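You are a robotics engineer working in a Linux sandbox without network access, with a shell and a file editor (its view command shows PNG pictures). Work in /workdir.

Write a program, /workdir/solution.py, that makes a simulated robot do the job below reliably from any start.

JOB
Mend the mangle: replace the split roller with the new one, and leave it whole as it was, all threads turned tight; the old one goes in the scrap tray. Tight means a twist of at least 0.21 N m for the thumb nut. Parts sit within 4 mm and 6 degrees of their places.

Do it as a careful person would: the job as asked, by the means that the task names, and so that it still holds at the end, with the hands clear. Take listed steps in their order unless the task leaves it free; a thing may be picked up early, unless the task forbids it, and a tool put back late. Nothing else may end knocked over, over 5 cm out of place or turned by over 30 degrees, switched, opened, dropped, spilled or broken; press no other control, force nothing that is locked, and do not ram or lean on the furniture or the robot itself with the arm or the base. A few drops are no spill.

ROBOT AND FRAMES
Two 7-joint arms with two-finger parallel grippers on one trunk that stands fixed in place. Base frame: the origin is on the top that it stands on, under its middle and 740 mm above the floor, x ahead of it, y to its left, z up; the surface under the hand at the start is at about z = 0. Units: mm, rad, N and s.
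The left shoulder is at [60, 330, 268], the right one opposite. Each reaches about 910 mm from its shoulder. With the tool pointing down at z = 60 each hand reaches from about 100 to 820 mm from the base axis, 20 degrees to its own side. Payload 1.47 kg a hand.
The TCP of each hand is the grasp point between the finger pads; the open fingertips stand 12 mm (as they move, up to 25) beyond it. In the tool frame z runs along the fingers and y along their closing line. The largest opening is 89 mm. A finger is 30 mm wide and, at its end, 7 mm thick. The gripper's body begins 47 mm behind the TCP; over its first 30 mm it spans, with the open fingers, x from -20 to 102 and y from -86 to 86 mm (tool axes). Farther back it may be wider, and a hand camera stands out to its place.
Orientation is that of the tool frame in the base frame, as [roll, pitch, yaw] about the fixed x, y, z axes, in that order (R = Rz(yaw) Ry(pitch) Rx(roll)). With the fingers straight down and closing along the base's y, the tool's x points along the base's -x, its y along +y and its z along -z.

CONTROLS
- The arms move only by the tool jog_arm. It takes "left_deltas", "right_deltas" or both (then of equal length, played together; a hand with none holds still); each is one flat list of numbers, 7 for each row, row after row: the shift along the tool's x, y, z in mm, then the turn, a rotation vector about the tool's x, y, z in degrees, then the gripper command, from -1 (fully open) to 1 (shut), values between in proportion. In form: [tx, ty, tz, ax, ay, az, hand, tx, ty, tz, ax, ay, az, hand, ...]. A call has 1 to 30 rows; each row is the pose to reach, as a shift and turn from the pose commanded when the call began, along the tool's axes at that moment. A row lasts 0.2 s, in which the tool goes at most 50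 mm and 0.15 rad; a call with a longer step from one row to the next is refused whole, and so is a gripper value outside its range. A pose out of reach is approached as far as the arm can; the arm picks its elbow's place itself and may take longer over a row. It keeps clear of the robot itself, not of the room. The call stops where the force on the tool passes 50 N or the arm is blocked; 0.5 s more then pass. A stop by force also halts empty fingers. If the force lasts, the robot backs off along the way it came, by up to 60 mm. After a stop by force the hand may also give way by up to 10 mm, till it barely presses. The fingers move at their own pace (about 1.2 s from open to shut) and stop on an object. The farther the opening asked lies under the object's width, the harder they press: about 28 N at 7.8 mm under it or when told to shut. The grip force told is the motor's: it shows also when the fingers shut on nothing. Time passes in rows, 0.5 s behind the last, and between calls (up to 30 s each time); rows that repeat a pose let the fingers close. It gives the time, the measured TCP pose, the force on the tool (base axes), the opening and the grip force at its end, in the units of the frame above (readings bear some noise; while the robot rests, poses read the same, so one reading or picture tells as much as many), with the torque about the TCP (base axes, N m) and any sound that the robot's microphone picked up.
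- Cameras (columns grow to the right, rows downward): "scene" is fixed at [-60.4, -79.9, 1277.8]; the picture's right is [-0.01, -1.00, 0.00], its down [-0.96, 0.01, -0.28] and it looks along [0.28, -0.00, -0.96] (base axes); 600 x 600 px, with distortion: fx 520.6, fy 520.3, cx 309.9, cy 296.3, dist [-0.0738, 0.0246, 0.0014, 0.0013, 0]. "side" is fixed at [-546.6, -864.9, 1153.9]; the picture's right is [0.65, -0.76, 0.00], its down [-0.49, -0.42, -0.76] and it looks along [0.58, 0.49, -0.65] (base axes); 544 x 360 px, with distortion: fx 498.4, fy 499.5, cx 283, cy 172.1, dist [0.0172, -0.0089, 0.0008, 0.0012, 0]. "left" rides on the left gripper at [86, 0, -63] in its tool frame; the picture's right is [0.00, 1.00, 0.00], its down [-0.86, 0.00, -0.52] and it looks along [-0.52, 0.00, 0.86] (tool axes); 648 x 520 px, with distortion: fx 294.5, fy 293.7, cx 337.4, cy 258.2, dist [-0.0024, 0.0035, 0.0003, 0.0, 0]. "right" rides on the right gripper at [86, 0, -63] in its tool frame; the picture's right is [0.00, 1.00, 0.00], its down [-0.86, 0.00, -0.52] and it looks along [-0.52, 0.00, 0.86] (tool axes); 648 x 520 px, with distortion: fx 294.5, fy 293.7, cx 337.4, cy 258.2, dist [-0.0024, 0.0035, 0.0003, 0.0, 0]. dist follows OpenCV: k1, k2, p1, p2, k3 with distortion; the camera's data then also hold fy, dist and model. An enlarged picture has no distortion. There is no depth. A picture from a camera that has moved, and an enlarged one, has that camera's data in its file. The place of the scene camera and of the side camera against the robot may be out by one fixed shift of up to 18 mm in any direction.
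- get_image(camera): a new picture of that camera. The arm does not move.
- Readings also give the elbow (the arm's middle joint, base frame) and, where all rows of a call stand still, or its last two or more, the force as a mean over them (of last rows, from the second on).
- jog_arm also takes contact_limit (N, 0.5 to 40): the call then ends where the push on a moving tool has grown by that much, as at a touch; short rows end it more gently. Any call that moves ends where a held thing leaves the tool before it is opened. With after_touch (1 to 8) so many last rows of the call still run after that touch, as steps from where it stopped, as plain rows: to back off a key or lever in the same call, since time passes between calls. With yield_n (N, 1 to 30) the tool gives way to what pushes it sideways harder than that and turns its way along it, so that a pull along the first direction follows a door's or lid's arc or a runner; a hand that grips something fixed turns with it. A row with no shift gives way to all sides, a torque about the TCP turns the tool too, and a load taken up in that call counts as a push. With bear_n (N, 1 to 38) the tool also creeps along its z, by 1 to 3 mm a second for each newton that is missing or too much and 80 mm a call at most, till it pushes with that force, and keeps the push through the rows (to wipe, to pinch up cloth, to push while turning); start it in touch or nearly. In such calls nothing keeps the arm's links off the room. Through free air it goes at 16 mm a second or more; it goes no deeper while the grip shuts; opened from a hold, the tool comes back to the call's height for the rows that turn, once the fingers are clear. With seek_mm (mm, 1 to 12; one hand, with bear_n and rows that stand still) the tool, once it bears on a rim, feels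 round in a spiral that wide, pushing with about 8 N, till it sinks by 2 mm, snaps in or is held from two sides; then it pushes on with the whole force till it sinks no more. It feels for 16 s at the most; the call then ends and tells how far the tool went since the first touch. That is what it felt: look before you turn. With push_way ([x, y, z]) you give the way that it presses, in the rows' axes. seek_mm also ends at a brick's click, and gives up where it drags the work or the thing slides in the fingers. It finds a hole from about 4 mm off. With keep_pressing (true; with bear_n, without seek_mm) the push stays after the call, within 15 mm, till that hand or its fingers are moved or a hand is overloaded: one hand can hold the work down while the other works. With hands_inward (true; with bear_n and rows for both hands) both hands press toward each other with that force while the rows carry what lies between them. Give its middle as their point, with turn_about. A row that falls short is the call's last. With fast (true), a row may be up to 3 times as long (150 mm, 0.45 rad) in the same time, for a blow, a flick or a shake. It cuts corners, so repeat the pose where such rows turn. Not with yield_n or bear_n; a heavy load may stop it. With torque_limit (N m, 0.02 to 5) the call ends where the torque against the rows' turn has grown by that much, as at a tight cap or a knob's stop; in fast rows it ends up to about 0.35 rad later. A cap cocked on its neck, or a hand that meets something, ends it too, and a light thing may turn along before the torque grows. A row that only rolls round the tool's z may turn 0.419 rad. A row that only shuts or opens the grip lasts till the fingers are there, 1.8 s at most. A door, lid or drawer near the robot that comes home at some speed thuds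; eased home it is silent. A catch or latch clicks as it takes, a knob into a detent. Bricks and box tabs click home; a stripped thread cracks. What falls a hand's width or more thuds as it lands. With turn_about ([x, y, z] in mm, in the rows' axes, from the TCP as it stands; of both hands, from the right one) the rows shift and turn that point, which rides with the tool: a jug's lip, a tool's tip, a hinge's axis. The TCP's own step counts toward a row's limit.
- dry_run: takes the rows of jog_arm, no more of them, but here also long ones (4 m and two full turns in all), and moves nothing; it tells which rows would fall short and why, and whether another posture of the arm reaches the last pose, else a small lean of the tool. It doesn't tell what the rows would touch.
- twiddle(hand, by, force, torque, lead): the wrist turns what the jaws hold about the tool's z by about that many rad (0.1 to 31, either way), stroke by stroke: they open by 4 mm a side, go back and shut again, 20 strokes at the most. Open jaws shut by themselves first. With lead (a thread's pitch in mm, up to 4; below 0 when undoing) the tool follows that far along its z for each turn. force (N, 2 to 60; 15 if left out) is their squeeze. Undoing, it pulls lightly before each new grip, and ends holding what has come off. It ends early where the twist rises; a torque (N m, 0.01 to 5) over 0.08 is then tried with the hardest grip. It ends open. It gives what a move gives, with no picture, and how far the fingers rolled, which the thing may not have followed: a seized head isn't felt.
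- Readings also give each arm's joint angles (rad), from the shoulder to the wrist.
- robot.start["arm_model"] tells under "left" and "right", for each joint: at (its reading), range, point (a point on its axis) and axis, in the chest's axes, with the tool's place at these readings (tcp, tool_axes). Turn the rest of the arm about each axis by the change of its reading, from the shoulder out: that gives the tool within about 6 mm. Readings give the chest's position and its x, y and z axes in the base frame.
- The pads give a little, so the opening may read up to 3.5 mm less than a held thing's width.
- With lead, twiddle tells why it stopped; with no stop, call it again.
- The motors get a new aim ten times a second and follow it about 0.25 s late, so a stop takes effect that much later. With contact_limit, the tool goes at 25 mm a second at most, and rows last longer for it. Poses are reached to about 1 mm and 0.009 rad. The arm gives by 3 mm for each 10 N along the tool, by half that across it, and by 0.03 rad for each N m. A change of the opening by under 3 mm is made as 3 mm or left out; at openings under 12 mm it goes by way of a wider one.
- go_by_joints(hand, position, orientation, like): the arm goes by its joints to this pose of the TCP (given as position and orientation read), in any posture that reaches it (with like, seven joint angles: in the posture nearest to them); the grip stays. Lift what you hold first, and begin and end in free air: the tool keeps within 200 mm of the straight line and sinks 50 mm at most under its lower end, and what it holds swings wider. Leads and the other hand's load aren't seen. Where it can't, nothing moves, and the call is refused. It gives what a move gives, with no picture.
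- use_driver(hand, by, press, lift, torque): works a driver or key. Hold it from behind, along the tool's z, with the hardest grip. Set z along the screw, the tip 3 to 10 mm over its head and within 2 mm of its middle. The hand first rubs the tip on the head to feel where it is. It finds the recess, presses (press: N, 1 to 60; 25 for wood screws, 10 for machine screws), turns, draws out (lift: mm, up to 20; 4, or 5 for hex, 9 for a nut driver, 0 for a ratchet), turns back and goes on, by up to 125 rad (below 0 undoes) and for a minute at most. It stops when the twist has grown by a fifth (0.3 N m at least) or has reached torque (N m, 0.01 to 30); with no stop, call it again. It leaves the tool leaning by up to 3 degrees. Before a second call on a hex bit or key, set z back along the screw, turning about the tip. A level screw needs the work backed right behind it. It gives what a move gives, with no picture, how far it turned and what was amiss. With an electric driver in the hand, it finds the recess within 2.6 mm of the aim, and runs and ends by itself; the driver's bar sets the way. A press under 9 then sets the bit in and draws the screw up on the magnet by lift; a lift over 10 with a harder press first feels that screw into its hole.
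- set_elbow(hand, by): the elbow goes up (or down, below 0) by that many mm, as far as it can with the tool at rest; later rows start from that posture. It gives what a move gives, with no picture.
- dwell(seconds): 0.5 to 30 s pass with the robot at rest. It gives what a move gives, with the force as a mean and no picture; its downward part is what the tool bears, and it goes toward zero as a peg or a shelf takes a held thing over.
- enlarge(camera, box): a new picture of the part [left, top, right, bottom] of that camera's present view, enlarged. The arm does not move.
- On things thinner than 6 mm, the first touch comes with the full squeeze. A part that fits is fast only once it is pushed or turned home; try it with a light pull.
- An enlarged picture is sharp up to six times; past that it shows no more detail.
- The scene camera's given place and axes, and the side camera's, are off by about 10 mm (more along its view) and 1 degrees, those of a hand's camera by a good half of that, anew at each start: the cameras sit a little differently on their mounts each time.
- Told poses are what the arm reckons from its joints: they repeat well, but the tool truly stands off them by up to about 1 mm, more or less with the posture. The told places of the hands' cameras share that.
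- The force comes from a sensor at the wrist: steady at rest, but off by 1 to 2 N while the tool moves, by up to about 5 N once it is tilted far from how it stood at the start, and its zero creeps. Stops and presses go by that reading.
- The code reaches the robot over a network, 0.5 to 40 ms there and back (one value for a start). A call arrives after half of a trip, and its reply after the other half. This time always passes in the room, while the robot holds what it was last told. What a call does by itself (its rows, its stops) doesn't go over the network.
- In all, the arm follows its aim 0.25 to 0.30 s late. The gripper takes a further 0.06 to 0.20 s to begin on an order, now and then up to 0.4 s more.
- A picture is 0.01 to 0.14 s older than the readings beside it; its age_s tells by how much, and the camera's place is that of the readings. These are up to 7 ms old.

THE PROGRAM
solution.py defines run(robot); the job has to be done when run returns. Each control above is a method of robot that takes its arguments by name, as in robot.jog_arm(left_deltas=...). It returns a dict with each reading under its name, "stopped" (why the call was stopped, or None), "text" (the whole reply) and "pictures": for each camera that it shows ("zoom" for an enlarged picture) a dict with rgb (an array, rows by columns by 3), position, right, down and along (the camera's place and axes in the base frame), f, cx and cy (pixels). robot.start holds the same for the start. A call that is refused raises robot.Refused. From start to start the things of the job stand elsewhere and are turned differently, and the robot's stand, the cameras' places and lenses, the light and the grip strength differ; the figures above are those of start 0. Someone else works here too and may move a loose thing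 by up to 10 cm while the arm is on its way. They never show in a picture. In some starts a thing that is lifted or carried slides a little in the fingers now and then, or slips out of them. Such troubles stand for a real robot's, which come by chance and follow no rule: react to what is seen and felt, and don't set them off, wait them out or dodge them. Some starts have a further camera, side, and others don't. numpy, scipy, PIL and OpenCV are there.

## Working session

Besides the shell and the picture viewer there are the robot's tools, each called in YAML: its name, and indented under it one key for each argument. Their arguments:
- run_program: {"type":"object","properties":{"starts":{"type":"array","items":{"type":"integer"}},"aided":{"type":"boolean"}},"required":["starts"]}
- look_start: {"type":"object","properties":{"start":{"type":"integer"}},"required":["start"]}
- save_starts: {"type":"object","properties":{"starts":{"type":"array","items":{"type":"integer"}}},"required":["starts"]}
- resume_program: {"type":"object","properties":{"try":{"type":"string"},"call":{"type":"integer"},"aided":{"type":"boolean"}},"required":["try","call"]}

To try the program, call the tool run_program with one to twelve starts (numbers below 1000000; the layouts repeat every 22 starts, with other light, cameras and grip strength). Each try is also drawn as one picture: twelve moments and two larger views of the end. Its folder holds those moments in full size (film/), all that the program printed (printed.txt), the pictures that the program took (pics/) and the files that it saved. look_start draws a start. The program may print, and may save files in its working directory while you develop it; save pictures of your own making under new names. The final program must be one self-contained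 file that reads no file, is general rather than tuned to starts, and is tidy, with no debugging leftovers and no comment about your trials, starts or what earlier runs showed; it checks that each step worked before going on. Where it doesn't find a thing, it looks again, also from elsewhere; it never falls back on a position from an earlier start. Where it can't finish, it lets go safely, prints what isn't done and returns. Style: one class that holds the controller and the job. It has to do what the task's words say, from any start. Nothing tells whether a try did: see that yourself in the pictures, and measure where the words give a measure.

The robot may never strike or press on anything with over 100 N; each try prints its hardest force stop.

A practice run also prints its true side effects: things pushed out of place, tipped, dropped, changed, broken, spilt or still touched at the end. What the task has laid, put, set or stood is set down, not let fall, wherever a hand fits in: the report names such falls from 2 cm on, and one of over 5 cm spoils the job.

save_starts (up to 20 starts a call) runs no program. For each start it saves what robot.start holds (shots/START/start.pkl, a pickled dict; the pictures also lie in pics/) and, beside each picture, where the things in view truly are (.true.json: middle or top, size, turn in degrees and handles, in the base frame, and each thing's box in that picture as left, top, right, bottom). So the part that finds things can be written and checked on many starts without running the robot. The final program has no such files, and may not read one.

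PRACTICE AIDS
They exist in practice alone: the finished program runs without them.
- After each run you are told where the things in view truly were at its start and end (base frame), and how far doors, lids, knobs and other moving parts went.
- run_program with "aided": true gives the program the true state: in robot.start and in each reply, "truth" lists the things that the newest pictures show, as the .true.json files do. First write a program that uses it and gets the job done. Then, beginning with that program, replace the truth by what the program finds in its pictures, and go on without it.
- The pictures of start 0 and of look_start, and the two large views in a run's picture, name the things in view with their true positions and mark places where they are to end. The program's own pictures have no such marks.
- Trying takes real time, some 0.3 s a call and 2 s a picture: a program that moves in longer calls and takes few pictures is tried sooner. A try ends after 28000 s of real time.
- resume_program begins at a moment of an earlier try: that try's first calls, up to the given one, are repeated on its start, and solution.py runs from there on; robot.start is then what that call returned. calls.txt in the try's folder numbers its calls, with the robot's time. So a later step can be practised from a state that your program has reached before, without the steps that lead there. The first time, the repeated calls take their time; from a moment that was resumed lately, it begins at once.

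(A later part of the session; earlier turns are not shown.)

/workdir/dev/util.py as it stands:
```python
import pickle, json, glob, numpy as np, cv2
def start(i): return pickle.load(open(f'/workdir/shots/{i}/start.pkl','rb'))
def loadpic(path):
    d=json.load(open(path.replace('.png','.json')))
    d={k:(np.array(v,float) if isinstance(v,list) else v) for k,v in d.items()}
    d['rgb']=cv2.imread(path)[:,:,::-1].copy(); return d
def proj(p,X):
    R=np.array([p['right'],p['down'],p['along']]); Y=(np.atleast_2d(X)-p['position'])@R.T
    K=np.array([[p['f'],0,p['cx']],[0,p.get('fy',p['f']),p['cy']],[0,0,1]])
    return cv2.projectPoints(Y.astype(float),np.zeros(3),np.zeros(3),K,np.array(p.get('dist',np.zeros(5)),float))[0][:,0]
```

```bash
cd /workdir; sed -n 278,545p src/60_mender.py
```

```text
            if np.isfinite(cost) and self.go(hand, pose):
                return self.look(hand)
        return None

    def shapes_but(self, thing):
        """The shape that is fitted for a thing, and the other things as (shape, pose)."""
        own = [part for part in self.things if thing is self.frame and part.seated and (part.kind is BAR or not part.refitted)]
        others = [(other.kind.form, other.pose) for other in self.things
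                  if other.pose is not None and other is not thing and not any(other is part for part in own)]
        return joined([(thing.kind.form, np.eye(4)), *((part.kind.form, part.seat) for part in own)]), others

    def put_mangle(self, pose):
        self.frame.pose = pose
        for part in self.things:
            if part.seated:
                part.pose = pose @ part.seat

    def find(self, thing, views, radius=None):
        """Look for a thing in views, all over the table or within a radius of its last place. Tells if it was found."""
        kind, (form, others) = thing.kind, self.shapes_but(thing)
        covering = [(other, pose) for other, pose in others if other is not TRAY.form and other is not REST.form]
        masks = [unhidden(view, covering) for view in views]
        grid, allowed = self.grid, self.table(views)
        if radius:
            steps = np.arange(-radius, radius + 1, 6 if is_long(kind) else 3)
            grid = grid_of(thing.pose[0, 3] + steps, thing.pose[1, 3] + steps)
            allowed = np.ones(grid.shape[:2], bool)
        lying = shift(z=getattr(kind, "stand", 0) + 8 * (kind is ROLLER))
        guesses = [pose @ turn(z=yaw) for _, pose in likely_poses(views, masks, kind, form, lying, grid, allowed)
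                   for yaw in ((0, math.pi) if kind is BLOCK else (0,))]
        spread = [8, 8, 0, 0, 0, 0.06] if is_long(kind) else [3, 3, 0, 0, 0, 0.25 * (kind is not NUT)]
        if kind is ROLLER:
            spread = [8, 6, 6, 0.001, 0.05, 0.06]
        elif kind is FRAME or kind is LEAFLET:
            spread = [15, 15, 6, 0.012, 0.012, 0.08]
        best = None
        for guess in [thing.pose] * bool(radius) + guesses:
            def worth(view):
                return len(visible_edges(view, form, guess, others).index) / np.linalg.norm(view.pose[:3, 3] - guess[:3, 3])

            fit = fit_pose(sorted(views, key=worth)[-1 if kind is FRAME else -2:], form, guess, spread, guess, others)
            fit.merit = fit.share * min(1.0, fit.count / 60)
            if best is None or fit.merit > best.merit + 0.03:
                best = fit
        if best is None or best.merit < (0.35 if kind is LEAFLET else 0.55):
            return False
        pose = best.pose
        if kind.repeat == math.pi and thing.pose is not None and pose[:3, 0] @ thing.pose[:3, 0] < 0:
            pose = pose @ turn(z=math.pi)
        if thing is self.frame:
            self.doubt[[12, 13, 17], [12, 13, 17]] += np.square([8, 8, 0.03])
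            self.put_mangle(upright(*pose[:2, 3], 0, heading(pose)))
        else:
            thing.pose = pose
        return True

    def table(self, views):
        """The cells of the grid within the outline of the table, as far as it has been seen."""
        bare = self.bare | self.bare_in(views)
        outline = np.zeros(bare.shape, np.uint8)
        if bare.any():
            cv2.fillConvexPoly(outline, cv2.convexHull(cv2.findNonZero(bare.astype(np.uint8))), 1)
        return outline > 0

    def bare_in(self, views):
        hits = colour_counts(views, [unhidden(view, ()) for view in views], "table", self.grid)[1]
        return cv2.morphologyEx((hits > 0).astype(np.uint8), cv2.MORPH_OPEN, np.ones((7, 7))) > 0

    def seek(self, thing, views):
        """Find a thing in the views, or else from other sides of its last place and from all over the table."""
        if views and self.find(thing, views):
            return
        views = list(views)
        for _ in range(0 if thing.pose is None else 3):
            view = self.look_at(thing.pose[:3, 3] * (1, 1, 0), HANDS, views, 340)
            views += [view] * (view is not None)
            if view and self.find(thing, views, 260):
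                return
        for target in ((420, 0), (330, -380), (330, 380), (150, 0), (750, 0), (100, -560), (100, 560)):
            view = self.look_at((*target, 0), HANDS, views[-1:], 430)
            views += [view] * (view is not None)
            if view and self.find(thing, views):
                return
        raise RuntimeError(f"the {thing.name} isn't to be seen")

    def measure_mangle(self, view):
        """Where a view shows the mangle, or None. The fit also corrects the mount of the view's camera."""
        first = 6 * HANDS.index(view.hand)
        for searched in (False, True):
            if searched and not self.find(self.frame, [view], 160):
                return None
            pivot = self.frame.pose @ shift(z=180)
            lever, slopes = adjoint(inverse(pivot) @ view.pose), np.zeros((6, 18))
            slopes[:, first:first + 6], slopes[:, 12:] = -lever, np.eye(6)
            noise = lever @ np.diag(np.square([0.35] * 3 + [0.0012] * 3)) @ lever.T
            spread = np.sqrt(np.diag(slopes @ self.doubt @ slopes.T + noise)) + [2.5, 2.5, 0.5, 0.002, 0.002, 0.006]
            form, others = self.shapes_but(self.frame)
            fit = fit_pose([view], form, self.frame.pose, spread, pivot, others)
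            if fit.share > (0.5 if searched else 0.62) and fit.count > 50:
                break
        else:
            return None
        miss = six_of(inverse(pivot) @ fit.pose @ shift(z=180))
        noise += np.linalg.inv(0.1 * fit.information + np.diag((3 * spread) ** -2.0))
        self.doubt[[12, 13, 17], [12, 13, 17]] += np.square([0.1, 0.1, 0.0005])
        if miss @ np.linalg.solve(slopes @ self.doubt @ slopes.T + noise, miss) > 30:
            self.doubt[[12, 13, 17], [12, 13, 17]] += np.square([8, 8, 0.03])
        gain = self.doubt @ slopes.T @ np.linalg.inv(slopes @ self.doubt @ slopes.T + noise)
        change, seen = gain @ miss, inverse(view.pose) @ fit.pose
        self.doubt -= gain @ slopes @ self.doubt
        for hand, six in zip(HANDS, (change[:6], change[6:12])):
            self.mounts[hand] = self.mounts[hand] @ pose_of(six)
        self.put_mangle(pivot @ pose_of(change[12:]) @ shift(z=-180))
        view.pose = view.tool @ self.mounts[view.hand]
        return view.pose @ seen

    def measure(self, thing, view):
        """Where a view shows a thing that isn't held. If it doesn't, the thing is sought and None is given."""
        if thing is self.frame or thing.seated:
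            seen = self.measure_mangle(view)
            if seen is not None:
                return seen @ thing.seat if thing.seated else seen
        elif self.find(thing, [view], 150):
            return thing.pose
        self.seek(self.frame if thing.seated else thing, [])
        return None

    def measure_load(self, part, view):
        """Find how a part lies in the fingers now."""
        tool, others = self.tool(part.hand), self.shapes_but(part)[1]
        pivot = tool @ shift(z=part.kind.depth)
        fits = [fit_pose([view], part.kind.form, tool @ part.held, spread, pivot, others)
                for spread in ([1.5, 0.6, 1.5, 0.008, 0.015, 0.006], [6, 0.6, 6, 0.008, 0.2, 0.006])]
        fit = fits[int(fits[1].share > fits[0].share + 0.08)]
        if fit.share < 0.5:
            raise RuntimeError(f"the {part.name} doesn't lie in the fingers as it should")
        part.pose, part.held = fit.pose, inverse(tool) @ fit.pose

    def survey(self):
        """Find the things, calibrate both hand cameras on the mangle and map the bare table."""
        views = [self.view(hand, self.robot.start) for hand in HANDS]
        for hand in sorted(HANDS, key=lambda hand: -abs(self.tool(hand)[1, 3])):
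            self.step_aside(hand)
        views += [self.look(hand) for hand in HANDS]
        self.seek(self.frame, views)
        for hand in HANDS[::-1] if self.frame.pose[1, 3] > 0 else HANDS:
            tried, good = [], 0
            while good < 3:
                view = self.look_at(moved(self.frame.pose, (0, 0, 150)), [hand], tried) if len(tried) < 7 else None
                if view is None:
                    raise RuntimeError(f"the {hand} camera can't be calibrated on the mangle")
                tried.append(view)
                good += self.measure_mangle(view) is not None
            views += tried
        for view in views:
            view.pose = view.tool @ self.mounts[view.hand]
        self.bare = self.bare_in(views)
        self.find(self.leaflet, views)
        self.seek(self.tray, views)
        self.seek(self.new, views)
        self.rest.pose = upright(*self.new.pose[:2, 3], 0, heading(self.new.pose))
        self.find(self.rest, views, 200)

    # ------------------------------------------------------------------------------ taking and putting

    def free_places(self, part, hand):
        """Poses in which a part can stand on the table with room round it, with their costs, the best first."""
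        free = self.bare.astype(np.uint8)
        origin = self.grid[0, 0, :2]
        for thing in self.things:
            if thing.pose is not None and thing is not part and not thing.seated:
                corners = moved(thing.pose, list(itertools.product(*np.c_[thing.kind.boxes[:, 0].min(0), thing.kind.boxes[:, 1].max(0)])))
                outline = cv2.convexHull(np.rint((corners[:, :2] - origin) / 6).astype(np.int32))
                cv2.fillConvexPoly(free, outline, 0)
                cv2.polylines(free, [outline], True, 0, 13 if corners[:, 2].max() > 100 else 1)
        room = cv2.distanceTransform(free, cv2.DIST_L2, 5) * 6
        spots = self.grid[::4, ::4][room[::4, ::4] > 45]
        spine = np.linspace(-120, 120, 7) if is_long(part.kind) else np.zeros(1)
        reach = np.linalg.norm(spots[:, :2] - self.arms[hand].shoulder[:2], axis=1)
        far = np.linalg.norm(spots[:, :2] - moved(self.frame.pose, part.seat[:3, 3])[:2], axis=1)
        base = far / 110 + (np.maximum(reach - 540, 0) + np.maximum(260 - reach, 0) + np.maximum(160 - spots[:, 0], 0)) / 15
        places = []
        for yaw in heading(self.frame.pose) + np.arange(12) * 30 * DEG:
            cells = np.rint((spots[:, None, :2] + np.outer(spine, (math.cos(yaw), math.sin(yaw))) - origin) / 6).astype(int)
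            cells = np.clip(cells, 0, np.array(room.shape[::-1]) - 1)
            costs = base + 2 * crowding(room[cells[..., 1], cells[..., 0]].min(1) - 30 - part.kind.width / 2, 45)
            for _ in range(4):
                if len(costs) and np.isfinite(costs.min()):
                    spot = spots[costs.argmin()]
                    places.append((upright(*spot[:2], part.kind.stand, yaw), costs.min()))
                    costs = np.where(np.linalg.norm(spots - spot, axis=1) < 90, np.inf, costs)
        return places

    def endings(self, part, place, hand, grip, start):
        """Where a hand can put a part that it holds with a grip, as (cost, part's pose, height to hover at), best first."""
        kind = part.kind
        if place is None:
            ends = self.free_places(part, hand)
        else:
            seat = place.pose @ (part.seat if place is self.frame else TRAY_SEAT)
            ends = [(pose, 0.0) for pose in same_seats(kind, seat)]
        if not ends:
            return []
        hover = 60 if place is None else 130 if place is self.tray else hover_height(kind) - part.seat[2, 3]
        chains = [[raised(pose @ grip, by) for by in (0, 25, hover)] for pose, _ in ends]
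        costs = self.handiness(hand, chains, kind.width + 12, part)
        found = [(cost + extra + travel_time(start, chain[-1]), pose, hover)
                 for cost, chain, (pose, extra) in zip(costs, chains, ends) if np.isfinite(cost)]
        return sorted(found, key=lambda ending: ending[0])

    def turning_cost(self, part, hand):
        """About the seconds that a hand loses in changing its grip while it turns a nut."""
        grip = grips_of(NUT, False)[0][0]
        chains = [[pose @ grip] for pose in same_seats(NUT, self.frame.pose @ part.seat)]
        return 150 / (np.isfinite(self.handiness(hand, chains, NUT.width + 10, part)).sum() + 0.1)

    def takings(self, part, place):
        """The ways to take a part, best first. Those that can't bring it to the place in one go have to put it down."""
        kind, found = part.kind, []
        for tilted in (False, True):
            for hand in HANDS:
                options = [(index, pose, grip, cost + extra) for index, (grip, cost) in enumerate(grips_of(kind, tilted))
                           for pose, extra in same_poses(kind, part.pose, tilted)]
                lift = hover_height(kind) - part.seat[2, 3] if part.seated else 60
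                chains = [[backed(pose @ grip, 80), backed(pose @ grip, 25), pose @ grip, raised(pose @ grip, lift)]
                          for _, pose, grip, _ in options]
                costs = self.handiness(hand, chains, kind.width + 12, part) + [option[3] for option in options]
                if kind is NUT and (part.seated or place is self.frame):
                    costs += self.turning_cost(part, hand)
                onward = {}
                for number in np.argsort(costs)[:24 if kind is NUT else 16]:
                    (index, pose, grip, _), chain = options[number], chains[number]
                    if np.isfinite(costs[number]):
                        if index not in onward:
                            ends = self.endings(part, place, hand, grip, chain[-1])
                            onward[index] = (ends[0][0], True) if ends else (40, False)
                        cost = costs[number] + self.start_cost(hand, chain[0]) + onward[index][0]
                        found.append(Record(cost=cost, hand=hand, grip=inverse(part.pose) @ pose @ grip, held=inverse(grip),
                                            chain=chain, lift=lift, direct=onward[index][1]))
            if any(taking.direct and taking.cost < 40 for taking in found):
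                break
        return sorted(found, key=lambda taking: taking.cost)

    def approach(self, part, place):
        """Bring a hand over a part and look at it. Gives the way to take it, and the tool's pose for that."""
        for _ in range(4):
            for taking in self.takings(part, place)[:6]:
                hand, chain = taking.hand, taking.chain
                self.openings[hand] = part.kind.width + 12
                peeks = [chain[0] @ shift(x=60 - part.kind.along)] * (is_long(part.kind) and not part.seated)
                if any(self.go(hand, start, chain, part) for start in (*peeks, chain[0])):
                    break
            else:
                raise RuntimeError(f"no hand gets to the {part.name}")
            planned, seen = part.pose, self.measure(part, self.look(hand))
            if seen is not None and gap(planned, seen)[0] < 15 and gap(planned, seen)[1] < 0.2:
                tool = seen @ taking.grip
                if self.in_reach(hand, self.rows_to(hand, [backed(tool, 30), tool, raised(tool, taking.lift)])):
                    return taking, tool
                self.shunned.append((hand, chain[0]))
        raise RuntimeError(f"the {part.name} isn't where a hand can take it")

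    def take(self, part, place):
        """Grip a part and lift it clear. Tells whether it can go to the place with that grip."""
        taking, tool = self.approach(part, place)
        hand, kind = taking.hand, part.kind
        over = backed(tool, kind.depth + 14 + kind.boxes[:, 1, 2].max() - kind.pinch)
        self.move(hand, backed(tool, 70), over)
```

```bash
cd /workdir; cat dev/mock.py; cat dev/log.py dev/build.py dev/mkresume.py
```

```text
"""Offline stand-in for the robot: kinematics, crude contacts, crude pictures."""
import sys, time, math, importlib.util, itertools, traceback, os
sys.path.insert(0,'/workdir/dev')
import numpy as np, cv2
cv2.setNumThreads(1)
from scipy.spatial.transform import Rotation
from types import SimpleNamespace as R
spec=importlib.util.spec_from_file_location('plain',os.environ.get('PLAIN','/workdir/dev/plain.py')); P=importlib.util.module_from_spec(spec); spec.loader.exec_module(P)
from reach import truth
from util import start
DEG=math.pi/180
np.set_printoptions(precision=2,suppress=True,linewidth=200)
COL=dict(table=(150,178,135),floor=(150,85,40),blue=(50,70,115),wood=(228,185,120),pale=(222,216,208),brass=(205,175,60),steel=(110,110,112),old=(160,115,50),black=(35,35,33),white=(240,232,228),tray=(195,190,188),red=(190,50,40))
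def faces_of(body):
    if not hasattr(body,'faces'):
        body.faces=[]
        for pl in body.planes:
            on=body.corners[np.abs(body.corners@pl[:3]+pl[3])<1e-2]
            if len(on)<3: continue
            c=on.mean(0); u=on[0]-c; u/=np.linalg.norm(u); v=np.cross(pl[:3],u)
            body.faces.append((on[np.argsort(np.arctan2((on-c)@v,(on-c)@u))],pl))
    return body.faces
class Refused(Exception): pass
class Mock:
    Refused=Refused
    def __init__(s,i,seed=0,trouble=0.0,verbose=False):
        s.rng=np.random.default_rng(seed*100+i); s.st=start(i); s.t=0; s.verbose=verbose; s.trouble=trouble
        s.calls=0; s.pics=0; s.notes=[]; s.cpu=0; s.cpu0=None; s.keep=None
        chest=P.shift(*s.st['chest position']); chest[:3,:3]=Rotation.from_matrix(np.array(s.st['chest axes']).T).as_matrix()
        s.arms={h:P.arm_of(s.st['arm_model'][h],chest) for h in P.HANDS}
        s.q={h:np.array(s.st[h+'_joint angles'],float) for h in P.HANDS}
        s.cmd={h:s.fk(h) for h in P.HANDS}; s.meas=dict(s.cmd)
        s.off={h:P.shift(*s.rng.normal(size=3)*0.4) for h in P.HANDS}
        s.w={h:88.8 for h in P.HANDS}; s.F={h:np.zeros(3) for h in P.HANDS}; s.Tz={h:0.0 for h in P.HANDS}
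        s.mount={h:P.pose_of(np.r_[s.rng.normal(size=3)*3.3,s.rng.normal(size=3)*0.006]) for h in P.HANDS}
        s.cam=P.shift(86,0,-63); s.cam[:3,:3]=Rotation.from_matrix(np.array([[0,1,0],[-0.8555,0,-0.518],[-0.518,0,0.8555]]).T).as_matrix()
        T={t['name']:t for t in truth(i)}; B=i%22 in(6,10,12,16)
        m=T['mangle frame']; s.M=P.upright(*m['centre'][:2],0,m['yaw']*DEG)
        n=T['new roller']; rest={1:(350,-250),5:(300,-400),6:(850,50),7:(300,-500),10:(850,50),18:(300,-500)}.get(i%22,n['centre'][:2])
        s.RT=P.upright(*rest,0,math.pi/2*B); tr=T['scrap']
        def th(name,kind,pose,colour,seat=None): return R(name=name,kind=kind,form=kind.form,pose=pose,colour=colour,seat=seat,hand=None,held=None,turns=0.0,threaded=False,twist=0.0)
        s.things=[th('frame',P.FRAME,s.M,'pale'),th('tray',P.TRAY,P.upright(*tr['top'][:2],0,(tr['yaw']+90)*DEG),'tray'),th('rest',P.REST,s.RT,'wood'),
                  th('leaflet',P.LEAFLET,s.RT@P.upright(265,-50,0,-math.pi/2),'pale')]
        for name,kind,seat in P.STACK:
            s.things.append(th(name,kind,s.M@seat,{id(P.NUT):'brass',id(P.BAR):'wood',id(P.SPRING):'steel',id(P.BLOCK):'brass'}[id(kind)],seat))
            if kind is P.NUT: s.things[-1].threaded=True; s.things[-1].twist=0.25
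        s.things+=[th('old',P.ROLLER,s.M@P.ROLLER_SEAT,'old',P.ROLLER_SEAT),th('new',P.ROLLER,P.upright(*n['centre'],n['yaw']*DEG),'pale',P.ROLLER_SEAT)]
        s.table=P.box((-420,350),(-310,940),(-20,0)); s.floor=P.box((-3000,3000),(-3000,3000),(-760,-740))
        s.start=s.reply(pictures=P.HANDS); s.start['arm_model']=s.st['arm_model']; s.cpu0=time.process_time()
    def note(s,text):
        if not s.notes or s.notes[-1][1][:30]!=text[:30]:
            s.notes.append((s.calls,text)); print('   !! call',s.calls,'t %.0f'%s.t,text)
    def fk(s,h,q=None): return P.link_poses(s.arms[h],s.q[h] if q is None else q)[6]@s.arms[h].tool
    def true(s,h): return s.off[h]@s.meas[h]
    def held(s,h): return next((t for t in s.things if t.hand==h),None)
    def enter(s):
        d=time.process_time()-s.cpu0; s.cpu+=d; s.t+=min(d,30); s.calls+=1
        if s.verbose and d>3: print('      cpu %.1f before call'%d,s.calls)
    def reply(s,stopped=None,text='',pictures=()):
        r=dict(stopped=stopped,t=s.t,text=text,pictures={h:s.render(h) for h in pictures})
        r['chest position']=s.st['chest position']; r['chest axes']=s.st['chest axes']
        for h in P.HANDS:
            r[h+'_position']=s.meas[h][:3,3].round(1).tolist(); r[h+'_orientation']=list(Rotation.from_matrix(s.meas[h][:3,:3]).as_euler('xyz').round(3))
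            t=s.held(h); f=s.F[h]-(P.UP*t.kind.weight if t and not t.threaded else 0)
            r[h+'_force']=(f+s.rng.normal(size=3)*0.25).round(1).tolist(); r[h+'_ft_torque']=[0,0,round(s.Tz[h]+s.rng.normal()*0.005,2)]
            r[h+'_width']=round(s.w[h],1); r[h+'_finger_force']=28.0 if t else 0.0; r[h+'_joint angles']=list(s.q[h].round(3))
        s.cpu0=time.process_time()
        return r
    # pictures
    def render(s,h):
        s.pics+=1
        W,H,f,cx,cy=648,520,294.5,337.4,258.2; C=s.true(h)@s.cam@s.mount[h]; back=P.inverse(C)
        img=np.zeros((H,W,3),np.float32); inv=np.zeros((H,W),np.float32); X=(np.arange(W,dtype=np.float32)-cx)/f; Y=(np.arange(H,dtype=np.float32)-cy)/f
        light=np.array([0.3,0.2,0.93])
        def draw(body,pose,colour):
            T=back@pose
            for pts,pl in faces_of(body):
                n=T[:3,:3]@pl[:3]; d=pl[3]-n@T[:3,3]
                if d<=0: continue
                q=P.moved(T,pts)
                if q[:,2].min()<8:
                    if q[:,2].max()<8: continue
                    out=[]
                    for a,b in zip(q,np.roll(q,-1,0)):
                        if a[2]>=8: out.append(a)
                        if (a[2]>=8)!=(b[2]>=8): out.append(a+(b-a)*(8-a[2])/(b[2]-a[2]))
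                    q=np.array(out)
                px=q[:,:2]/q[:,2:]*f+(cx,cy)
                x0,y0=np.maximum(np.floor(px.min(0)).astype(int)-1,0); x1,y1=np.minimum(np.ceil(px.max(0)).astype(int)+2,(W,H))
                if x1<=x0 or y1<=y0: continue
                xs=np.arange(x0,x1,dtype=np.float32)[None]; ys=np.arange(y0,y1,dtype=np.float32)[:,None]
                e=np.roll(px,-1,0)-px; L=np.linalg.norm(e,axis=1); sg=np.sign((px[:,0]*e[:,1]-px[:,1]*e[:,0]).sum())
                m=np.ones((y1-y0,x1-x0),bool)
                for p,v,l in zip(px,e,L):
                    if l>1e-6: m&=(np.float32(sg*v[0]/l)*(ys-np.float32(p[1]))-np.float32(sg*v[1]/l)*(xs-np.float32(p[0])))>=-0.01
                z=-(n[0]*X[None,x0:x1]+n[1]*Y[y0:y1,None]+n[2])/d
                m&=z>inv[y0:y1,x0:x1]
                inv[y0:y1,x0:x1][m]=z[m]; img[y0:y1,x0:x1][m]=np.array(COL[colour])*(0.72+0.28*(pose[:3,:3]@pl[:3])@light)
        draw(s.floor,np.eye(4),'floor'); draw(s.table,s.RT,'table')
        for t in s.things:
            for b in t.form.solids:
                c=t.colour
                if t.name=='frame': c=b.colour or ('steel' if b.radius<20 else 'pale')
                elif t.kind is P.ROLLER and b.colour is None: c='steel'
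                draw(b,t.pose,c)
        for b in P.finger_shape(s.w[h]).solids[:6]: draw(b,s.true(h),'black')
        for g in P.HANDS:
            balls=P.arm_balls(s.arms[g],s.q[g],P.hand_balls(s.w[g]) if g!=h else np.zeros((0,4)))
            for c,r,l in zip(P.moved(back,balls.centres),balls.radii,balls.links):
                if c[2]>r+20 and (g!=h or l<4):
                    u,v=c[:2]/c[2]*f+(cx,cy); rr=r*f/c[2]; x0,y0,x1,y1=max(0,int(u-rr)),max(0,int(v-rr)),min(W,int(u+rr)+1),min(H,int(v+rr)+1)
                    if x1>x0 and y1>y0:
                        m=(np.hypot(np.arange(x0,x1)[None]-u,np.arange(y0,y1)[:,None]-v)<rr)&(1/(c[2]-r/2)>inv[y0:y1,x0:x1])
                        inv[y0:y1,x0:x1][m]=1/(c[2]-r/2); img[y0:y1,x0:x1][m]=COL['white']
        img=cv2.GaussianBlur(img,(0,0),0.8)+s.rng.standard_normal((H,W,3),np.float32)*2
        told=s.meas[h]@s.cam; rgb=np.clip(img,0,255).astype(np.uint8)
        if s.keep: cv2.imwrite(f'{s.keep}/{s.calls:03d}_{h}.png',rgb[:,:,::-1])
        return dict(rgb=rgb,position=told[:3,3],right=told[:3,0],down=told[:3,1],along=told[:3,2],f=f,cx=cx,cy=cy)
    def get_image(s,camera):
        s.enter(); s.t+=0.05; return {k:v for k,v in s.reply(pictures=[camera]).items() if k in('pictures','text','stopped')}
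    def dwell(s,seconds):
        s.enter(); s.t+=seconds; return s.reply()
    # physics
    def support(s,t,pose):
        """height at which the part's origin is stopped"""
        L=P.inverse(s.M)@pose
        if abs(L[0,3])<150 and abs(L[1,3])<80 and t.seat is not None:
            seats=[x.seat for x in s.things if x.kind is t.kind]
            ends=[[e,0,0] for e in (-120,120)] if P.is_long(t.kind) else [[0,0,0]] if t.kind is P.NUT else [[e,0,0] for e in (-12,12)]
            miss=min(np.abs(P.moved(L,ends)[::d,:2]-P.moved(seat,ends)[:,:2]).max() for seat in seats for d in ((1,-1) if P.is_long(t.kind) else (1,)))
            if t.inside or miss<{id(P.BAR):1.4,id(P.NUT):0.6}.get(id(t.kind),t.kind.play*1.2):
                if L[2,3]<t.kind.entry-0.3: t.inside=True
                if L[2,3]>t.kind.entry+0.3: t.inside=False
                return t.seat[2,3]+6*(t.kind is P.NUT)
            return t.kind.entry
        L=P.inverse(s.things[1].pose)@pose
        if abs(L[0,3])<155 and abs(L[1,3])<55: return t.kind.stand+4
        return t.kind.stand
    def fingers(s,h,g):
        want=(1-g)*44.5; t=s.held(h); T=s.true(h); w0=s.w[h]
        if t and want>t.kind.width+0.5:
            t.hand=None; s.F[h]=np.zeros(3); s.Tz[h]=0
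            if not t.threaded: s.land(t)
            t=None
        if t: return 0
        s.w[h]=want
        for t in s.things[4:]:
            L=P.inverse(T)@t.pose; c=P.moved(L,(0,0,t.kind.pinch))
            if t.hand is None and want<t.kind.width<=w0+1 and abs(c[1])<8 and abs(c[0])<(100 if P.is_long(t.kind) else 12) and -5<c[2]<26:
                if t.name.endswith('spring') and s.things[6].hand is None and P.gap(s.things[6].pose,s.M@s.things[6].seat)[0]<5: continue
                yaw=0 if t.kind is P.NUT else P.wrapped(2*(P.heading(L)-t.kind.headings[0]))/2
                if abs(yaw)>0.3: continue
                inside=P.gap(t.pose,s.M@t.seat)[0]<12 or t.threaded
                t.inside=inside
                if abs(c[1])>3 or abs(yaw)>0.05: s.note(f'sloppy grip of {t.name}: {c} {yaw:.3f}')
                if not t.threaded: L=P.shift(c[0],0,c[2])@P.turn(z=-yaw*(t.kind is not P.ROLLER))@P.shift(*-c)@L
                t.hand,t.held=h,L; s.w[h]=t.kind.width; break
        return abs(s.w[h]-w0)/75+0.25 if abs(s.w[h]-w0)>1 else 0
    def land(s,t):
        z=s.support(t,t.pose)
        if t.name=='new' and P.gap(t.pose,s.RT)[0]<60: z=34
        if t.pose[2,3]-z>3: s.note(f'{t.name} fell {t.pose[2,3]-z:.0f}')
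        t.pose=P.upright(*t.pose[:2,3],z,P.heading(t.pose))
        if t.inside and t.kind is P.NUT: t.threaded,t.turns,t.twist=True,6.0,0.0
    def step(s,h,goal,rolled):
        arm=s.arms[h]; q=s.q[h][None]
        for _ in range(4): q,ok=P.step_towards(arm,q,goal[None])
        lim=np.array(s.st['arm_model'][h]['range']).T; q=np.clip(q[0],lim[0]+0.02,lim[1]-0.02); q[3]=max(q[3],0.45)
        s.q[h]=q; pose=s.fk(h); short=P.gap(pose,goal)[0]>3 or P.gap(pose,goal)[1]>0.05
        pose=pose@P.pose_of(np.r_[s.rng.normal(size=3)*0.3,s.rng.normal(size=3)*(0.003,0.003,0.002)]); s.F[h]=np.zeros(3); t=s.held(h)
        if t:
            want=s.off[h]@pose@t.held
            if t.kind is P.NUT and not t.threaded and t.inside and want[2,3]<224.5 and rolled>0: t.threaded,t.turns,t.twist=True,6.0,0.0
            if t.threaded:
                t.turns-=rolled/2/math.pi
                t.twist=max(0,-t.turns*2*math.pi*0.6); s.Tz[h]=t.twist
                seat=min((s.M@x.seat for x in s.things if x.kind is P.NUT),key=lambda x:P.gap(x,t.pose)[0])
                t.pose=P.raised(seat,min(6,max(t.turns,0))); d=t.pose[:3,3]-want[:3,3]
                if t.turns>6 and d[2]<-0.3: t.threaded=False; t.pose=want
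                else: s.F[h]=d*(6.7,6.7,3.3); pose=P.shift(*d)@pose
            else:
                pen=s.support(t,want)-want[2,3]
                if pen>0: s.F[h]=np.array([0,0,3.3*pen]); pose=P.raised(pose,pen); want=P.raised(want,pen)
                t.pose=want
        s.meas[h]=pose
        return short
    def check(s,h):
        t=s.held(h); b=P.arm_balls(s.arms[h],s.q[h],P.hand_balls(s.w[h])); mv=b.links>0
        if (b.centres[:,2]-b.radii)[mv].min()<-1: s.note(f'{h} hits table')
        for x in s.things:
            if x.hand is None:
                room=P.room_to_boxes(b.centres,b.radii,x.kind.boxes,x.pose)
                if room[mv].min()<(-3.4 if x.kind is P.NUT or x.kind is P.BLOCK else -1.5): s.note(f'{h} link {b.links[mv][room[mv].argmin()]} hits {x.name} by {-room[mv].min():.1f}')
                if t and not t.inside and not t.threaded:
                    pts=P.moved(P.inverse(x.pose)@t.pose,t.form.points[::5])
                    d=max(P.depth_in(body,pts).max() for body in x.form.solids)
                    if d>3.2+3*(x.name=='rest'): s.note(f'{t.name} hits {x.name} by {d:.1f}')
        o=P.HANDS[1-P.HANDS.index(h)]; ob=P.arm_balls(s.arms[o],s.q[o],P.hand_balls(s.w[o]))
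        if P.room_to_balls(b.centres[mv],b.radii[mv],ob.centres,ob.radii)<0: s.note('arms meet')
    def rows(s,left_deltas,right_deltas,limit=True):
        h='left' if left_deltas is not None else 'right'; rows=np.array(left_deltas or right_deltas,float).reshape(-1,7)
        if not 1<=len(rows)<=30 or np.abs(rows[:,6]).max()>1 or not np.isfinite(rows).all(): raise Refused(f'bad rows {len(rows)} {rows[:,6]}')
        poses=[P.pose_of(np.r_[r[:3],r[3:6]*DEG]) for r in rows]
        for a,b in zip([np.eye(4)]+poses,poses):
            six=P.six_of(P.inverse(a)@b); roll=np.linalg.norm(six[3:5])<1e-3
            if limit and (np.linalg.norm(six[:3])>50 or np.linalg.norm(six[3:])>(0.419 if roll else 0.15)): raise Refused(f'long step {six}')
        return h,rows,poses
    def jog_arm(s,left_deltas=None,right_deltas=None,contact_limit=None,torque_limit=None,bear_n=None,seek_mm=None):
        s.enter()
        if seek_mm:
            h='left' if left_deltas else 'right'; t=s.held(h); seat=min((s.M@x.seat for x in s.things if x.kind is P.NUT),key=lambda x:P.gap(x,t.pose)[0])
            s.cmd[h]=P.shift(*seat[:3,3]+(0,0,5)-t.pose[:3,3])@s.meas[h]; t.inside=True; s.step(h,s.cmd[h],0); s.cmd[h]=s.meas[h]; s.t+=5; return s.reply('sank')
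        pass; h,rows,poses=s.rows(left_deltas,right_deltas); base=s.cmd[h]; f0=s.F[h].copy(); t0=s.Tz[h]; stopped=None; text=''; prev=np.eye(4); t_in=s.t
        for r,rel in zip(rows,poses):
            six=P.six_of(P.inverse(prev)@rel); d=np.linalg.norm(six[:3]); wait=s.fingers(h,r[6])
            s.t+=max(0.2,d/25*(contact_limit is not None),wait*(d<1e-6 and np.linalg.norm(six[3:])<1e-6))
            n=max(1,math.ceil(d/0.5) if contact_limit else 1,math.ceil(abs(six[5])/0.03) if torque_limit else 1)
            for k in range(1,n+1):
                goal=base@prev@P.pose_of(six*k/n)
                if s.step(h,goal,six[5]/n): text='fell short'; s.note(f'{h} fell short')
                s.cmd[h]=goal if not text else s.fk(h)
                if np.linalg.norm(s.F[h])>50: stopped='force'; s.note('force stop')
                if contact_limit and np.linalg.norm(s.F[h]-f0)>contact_limit and np.linalg.norm(s.F[h])>np.linalg.norm(f0): stopped='contact'
                if torque_limit and s.Tz[h]-t0>torque_limit: stopped='torque'
                if stopped: break
            prev=rel; s.check(h); t=s.held(h)
            if t and not t.inside and not t.threaded and d>20 and s.rng.random()<s.trouble:
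                if s.rng.random()<0.5: s.note(f'(trouble) {t.name} slips out'); t.hand=None; s.w[h]=0; s.land(t)
                else: s.note(f'(trouble) {t.name} slides'); t.held=P.shift(*s.rng.uniform(-4,4,3)*(1,0,0.5))@P.turn(y=s.rng.uniform(-.06,.06))@t.held
            if not t and d>20 and s.meas[h][2,3]>300 and s.rng.random()<s.trouble/5:
                loose=[x for x in s.things[4:] if x.hand is None and x.pose[2,3]<25]
                if loose: x=loose[s.rng.integers(len(loose))]; x.pose=P.shift(*s.rng.uniform(-40,40,2))@x.pose@P.turn(z=s.rng.uniform(-.4,.4)); s.note(f'(trouble) {x.name} moved')
            if stopped: break
        s.t+=0.5+0.5*bool(stopped)
        if s.verbose>1: print(f'      {s.calls} t {s.t:.1f} +{s.t-t_in:.1f} {h} {len(rows)} rows ->',s.meas[h][:3,3].round(1),'yaw %.0f'%(P.heading(s.meas[h])/DEG),'w',round(s.w[h]),stopped or '',[f.name for f in traceback.extract_stack()[:-1] if f.name not in('jog','drive','<module>','run','mend','one')][-3:])
        return s.reply(stopped,text)
    def dry_run(s,left_deltas=None,right_deltas=None):
        s.enter(); h,rows,poses=s.rows(left_deltas,right_deltas,False); poses=[s.cmd[h]@p for p in poses]
        path=[p for a,b in zip([s.cmd[h]]+poses,poses) for p in P.straight(a,b)]
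        return s.reply(text='every row is in reach' if P.follow(s.arms[h],s.q[h],[path])[1].all() else 'row would fall short')
    def go_by_joints(s,hand,position,orientation,like=None):
        s.enter(); goal=P.shift(*position); goal[:3,:3]=Rotation.from_euler('xyz',orientation).as_matrix(); q=np.array(like)[None]
        for _ in range(10): q,ok=P.step_towards(s.arms[hand],q,goal[None])
        if not ok[0]: raise Refused('no posture')
        for qq in np.linspace(s.q[hand],q[0],20): s.q[hand]=qq; s.step(hand,s.fk(hand),0); s.check(hand)
        s.cmd[hand]=goal; s.t+=3.5
        if s.verbose>1: print(f'      {s.calls} t {s.t:.1f} {hand} by joints',q[0])
        return s.reply()
    def verdict(s):
        bad=[]
        for t in s.things[4:]:
            if t.name=='old':
                if np.abs(P.moved(P.inverse(s.things[1].pose),t.pose[:3,3])-(0,0,26)).max()>15: bad.append('old')
            elif min(P.gap(s.M@x.seat,t.pose)[0] for x in s.things if x.kind is t.kind)>4 or t.hand: bad.append(t.name)
            elif t.kind is P.NUT and t.twist<0.23: bad.append('loose')
        return bad
def one(i,seed=0,trouble=0.0,verbose=0,keep=None):
    m=Mock(i,seed,trouble,verbose); m.keep=keep; t=time.time()
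    if verbose<1: P.print=lambda x:None if x.startswith('Done') else print('   ',m.calls,x)
    else: P.print=lambda x:print(f'  [{m.calls} t {m.t:.0f} cpu {m.cpu:.0f}]',x)
    try: P.run(m)
    except Exception: traceback.print_exc()
    print(f'== start {i}: bad {m.verdict()} notes {len(m.notes)} sim {m.t:.0f} cpu {m.cpu:.0f} calls {m.calls} pics {m.pics} real {time.time()-t:.0f}',flush=True)
    return m
if __name__=='__main__':
    import argparse; a=argparse.ArgumentParser(); a.add_argument('starts',type=int,nargs='*'); a.add_argument('-v',type=int,default=0); a.add_argument('-s',type=int,default=0); a.add_argument('-t',type=float,default=0); a.add_argument('-k'); a=a.parse_args()
    if a.k: os.system(f'rm -rf {a.k}; mkdir -p {a.k}')
    for i in a.starts: one(i,a.s,a.t,a.v,a.k)
import pickle, sys, time, traceback
np.set_printoptions(precision=2, suppress=True, linewidth=250)
LOG = open("log.txt", "w", buffering=1)
FITS, REPLIES, STATES, NOW = [], [], {}, Record(n=0, pic=0, cpu=time.process_time(), total=0.0, mender=None)
KINDS = dict(FRAME=FRAME, NUT=NUT, BAR=BAR, SPRING=SPRING, BLOCK=BLOCK, ROLLER=ROLLER, TRAY=TRAY, REST=REST, LEAFLET=LEAFLET)
CAM = shift(86.25, 0, -63.2) @ turn(z=math.pi / 2) @ turn(x=-31.12 * DEG)
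_print = print
def print(*a):
    _print(f"[{NOW.n}]", *a); _print("#####", *a, file=LOG)
def note(*a): _print("     ", *a, file=LOG)
def callers(n=3):
    return ">".join([f.name for f in traceback.extract_stack()[:-2] if f.name not in ("jog", "drive", "<module>", "run", "mend", "call", "<genexpr>", "wrapped_")][-n:])
def brief(pose):
    e = Rotation.from_matrix(pose[:3, :3]).as_euler("xyz", degrees=True)
    return "(%.1f %.1f %.1f | %.1f %.1f %.1f)" % (*pose[:3, 3], *e)
def state_of(m):
    d = {k: v for k, v in m.__dict__.items() if k in ("openings", "mounts", "doubt", "shunned", "waiting", "arms", "aims")}
    d["bare"] = np.packbits(m.bare)
    d["things"] = [{k: v for k, v in t.__dict__.items() if k != "kind"} for t in m.things]
    return pickle.dumps(d)
class Logged:
    def __init__(self, robot):
        self.r, self.start, self.Refused = robot, robot.start, robot.Refused
        REPLIES.append({k: v for k, v in robot.start.items() if k != "pictures"})
        for p in robot.start.get("pictures", {}).values(): p["call"] = NOW.n
    def __getattr__(self, name):
        def call(**kw):
            cpu = time.process_time() - NOW.cpu; NOW.total += cpu
            hand = kw.get("hand") or kw.get("camera") or ("left" if "left_deltas" in kw else "right")
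            if NOW.mender is not None and (name == "get_image" or "contact_limit" in kw or True): STATES[NOW.n] = state_of(NOW.mender)
            NOW.n += 1
            try: r = getattr(self.r, name)(**kw)
            except self.Refused as e:
                note("REFUSED", name, e); raise
            REPLIES.append({**{k: v for k, v in r.items() if k not in ("pictures",)}, "name": name, "kw": kw})
            for p in r.get("pictures", {}).values(): p["call"] = NOW.n
            rows = np.array(kw.get(hand + "_deltas", [])).reshape(-1, 7)
            extra = {k: v for k, v in kw.items() if "limit" in k or k in ("bear_n", "seek_mm", "yield_n")}
            if name == "dry_run": s = f"{len(rows)} rows " + ("SHORT " + r["text"][:300].replace("\n", "|") if "fall short" in r["text"] else "ok")
            elif name == "get_image":
                s = ""
            else:
                o = np.degrees(r[hand + "_orientation"])
                s = (f"{len(rows)}r {rows[-1, :6].round(1).tolist()} " if len(rows) else "") + f"{extra or ''} -> {r[hand + '_position']} ({o[0] % 360 - 180:.1f} {o[1]:.1f} {o[2]:.1f}) F{r.get(hand + '_mean force', r[hand + '_force'])} T{r[hand + '_ft_torque']} w{r[hand + '_width']} {str(r['stopped'] or '').replace('stopped in row ', 'STOP ')[:(7 if 'as much as was asked' in str(r['stopped']) else 400)]}"
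                odd = [l for l in r.get("text", "").split("\n") if not l.startswith(("t:", "left", "right", "chest", "stops so")) and l.strip() and not r["stopped"] and name != "get_image"]
                if odd: s += " TEXT " + "|".join(odd)[:400]
            _print(f"{NOW.n} t{r.get('t', 0):.0f}" + (f" cpu{cpu:.1f}" if cpu > 0.5 else ""), hand[0].upper(), name[:4], callers(2), s, file=LOG)
            if name == "get_image" and "truth" in r: note("truth", [(t["name"][-6:], *t.get("centre", t.get("top")), t["yaw"]) for t in r["truth"] if t["name"][-5:] not in ("scrap",) and "crank" not in t["name"]])
            NOW.cpu = time.process_time()
            return r
        return call
_view_of, _fit_pose = view_of, fit_pose
def view_of(picture):
    view = _view_of(picture); view.call = picture.get("call"); view.picture = {k: v for k, v in picture.items() if k != "rgb"}
    return view
def fit_pose(views, form, pose, spread, pivot=None, others=(), sweep=True):
    fit = _fit_pose(views, form, pose, spread, pivot, others, sweep)
    name = next((k for k, kind in KINDS.items() if kind.form.solids[0].radius == form.solids[0].radius), "?")
    six = six_of(inverse(pose) @ fit.pose)
    note("fit", callers(1), name, [v.call for v in views], brief(fit.pose), "moved", six[:3], six[3:] / DEG, "share %.2f n %d" % (fit.share, fit.count))
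    edges = [visible_edges(v, form, fit.pose, others) for v in views]
    FITS.append(dict(n=NOW.n, name=name, who=callers(1), guess=pose, pose=fit.pose, share=fit.share, count=fit.count, spread=spread, pivot=pivot,
                     views=[(v.call, v.hand, v.pose, e.pixels.astype(np.float32), e.outline) for v, e in zip(views, edges)]))
    return fit
_mm = Mender.measure_mangle
def wrapped_(self, view):
    seen = _mm(self, view)
    six = six_of(inverse(CAM) @ self.mounts[view.hand])
    note("mangle", brief(self.frame.pose), "seen", None if seen is None else brief(seen), "mount", six[:3], six[3:] / DEG)
    return seen
Mender.measure_mangle = wrapped_
def restore(m, blob):
    d = pickle.loads(blob)
    m.bare = np.unpackbits(d.pop("bare"))[:m.bare.size].reshape(m.bare.shape) > 0
    for t, s in zip(m.things, d.pop("things")): t.__dict__.update(s)
    m.__dict__.update(d)
def body(m): m.mend()
def run(robot):
    try:
        NOW.mender = Mender(Logged(robot))
        body(NOW.mender)
    except Exception:
        print(traceback.format_exc())
    finally:
        print("cpu %.0f t %s" % (NOW.total, NOW.mender.reply.get("t")))
        pickle.dump(dict(fits=FITS, replies=REPLIES, states=STATES), open("record.pkl", "wb"))
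import glob,sys
s=''.join(open(f).read().rstrip('\n')+'\n\n\n' for f in sorted(glob.glob('/workdir/src/*.py'))).rstrip('\n')+'\n'
open('/workdir/dev/plain.py','w').write(s)
for f in sys.argv[1:]: s+='\n\n'+open(f'/workdir/dev/{f}.py').read()
open('/workdir/solution.py','w').write(s)
import sys,pickle,base64,zlib,glob
d=glob.glob(f'/workdir/runs/{sys.argv[1]}*')[0]; n=int(sys.argv[2])
rec=pickle.load(open(d+'/record.pkl','rb'))
start={k:v for k,v in rec['replies'][0].items() if k in('arm_model','chest position','chest axes')}
blob=base64.b64encode(zlib.compress(pickle.dumps((n,start,rec['states'][n])))).decode()
open('/workdir/dev/state.py','w').write(f'''import base64, zlib
def run(robot):
    NOW.n, start, blob = pickle.loads(zlib.decompress(base64.b64decode("{blob}")))
    try:
        r = Logged(robot); r.start = {{**start, **robot.start}}; REPLIES[0].update(start, first=NOW.n)
        NOW.mender = Mender(r); restore(NOW.mender, blob)
        body(NOW.mender)
    except Exception:
        print(traceback.format_exc())
    finally:
        print("cpu %.0f t %s" % (NOW.total, NOW.mender.reply.get("t")))
        pickle.dump(dict(fits=FITS, replies=REPLIES, states=STATES), open("record.pkl", "wb"))
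''')
print(d.split('/')[-1],n)
```

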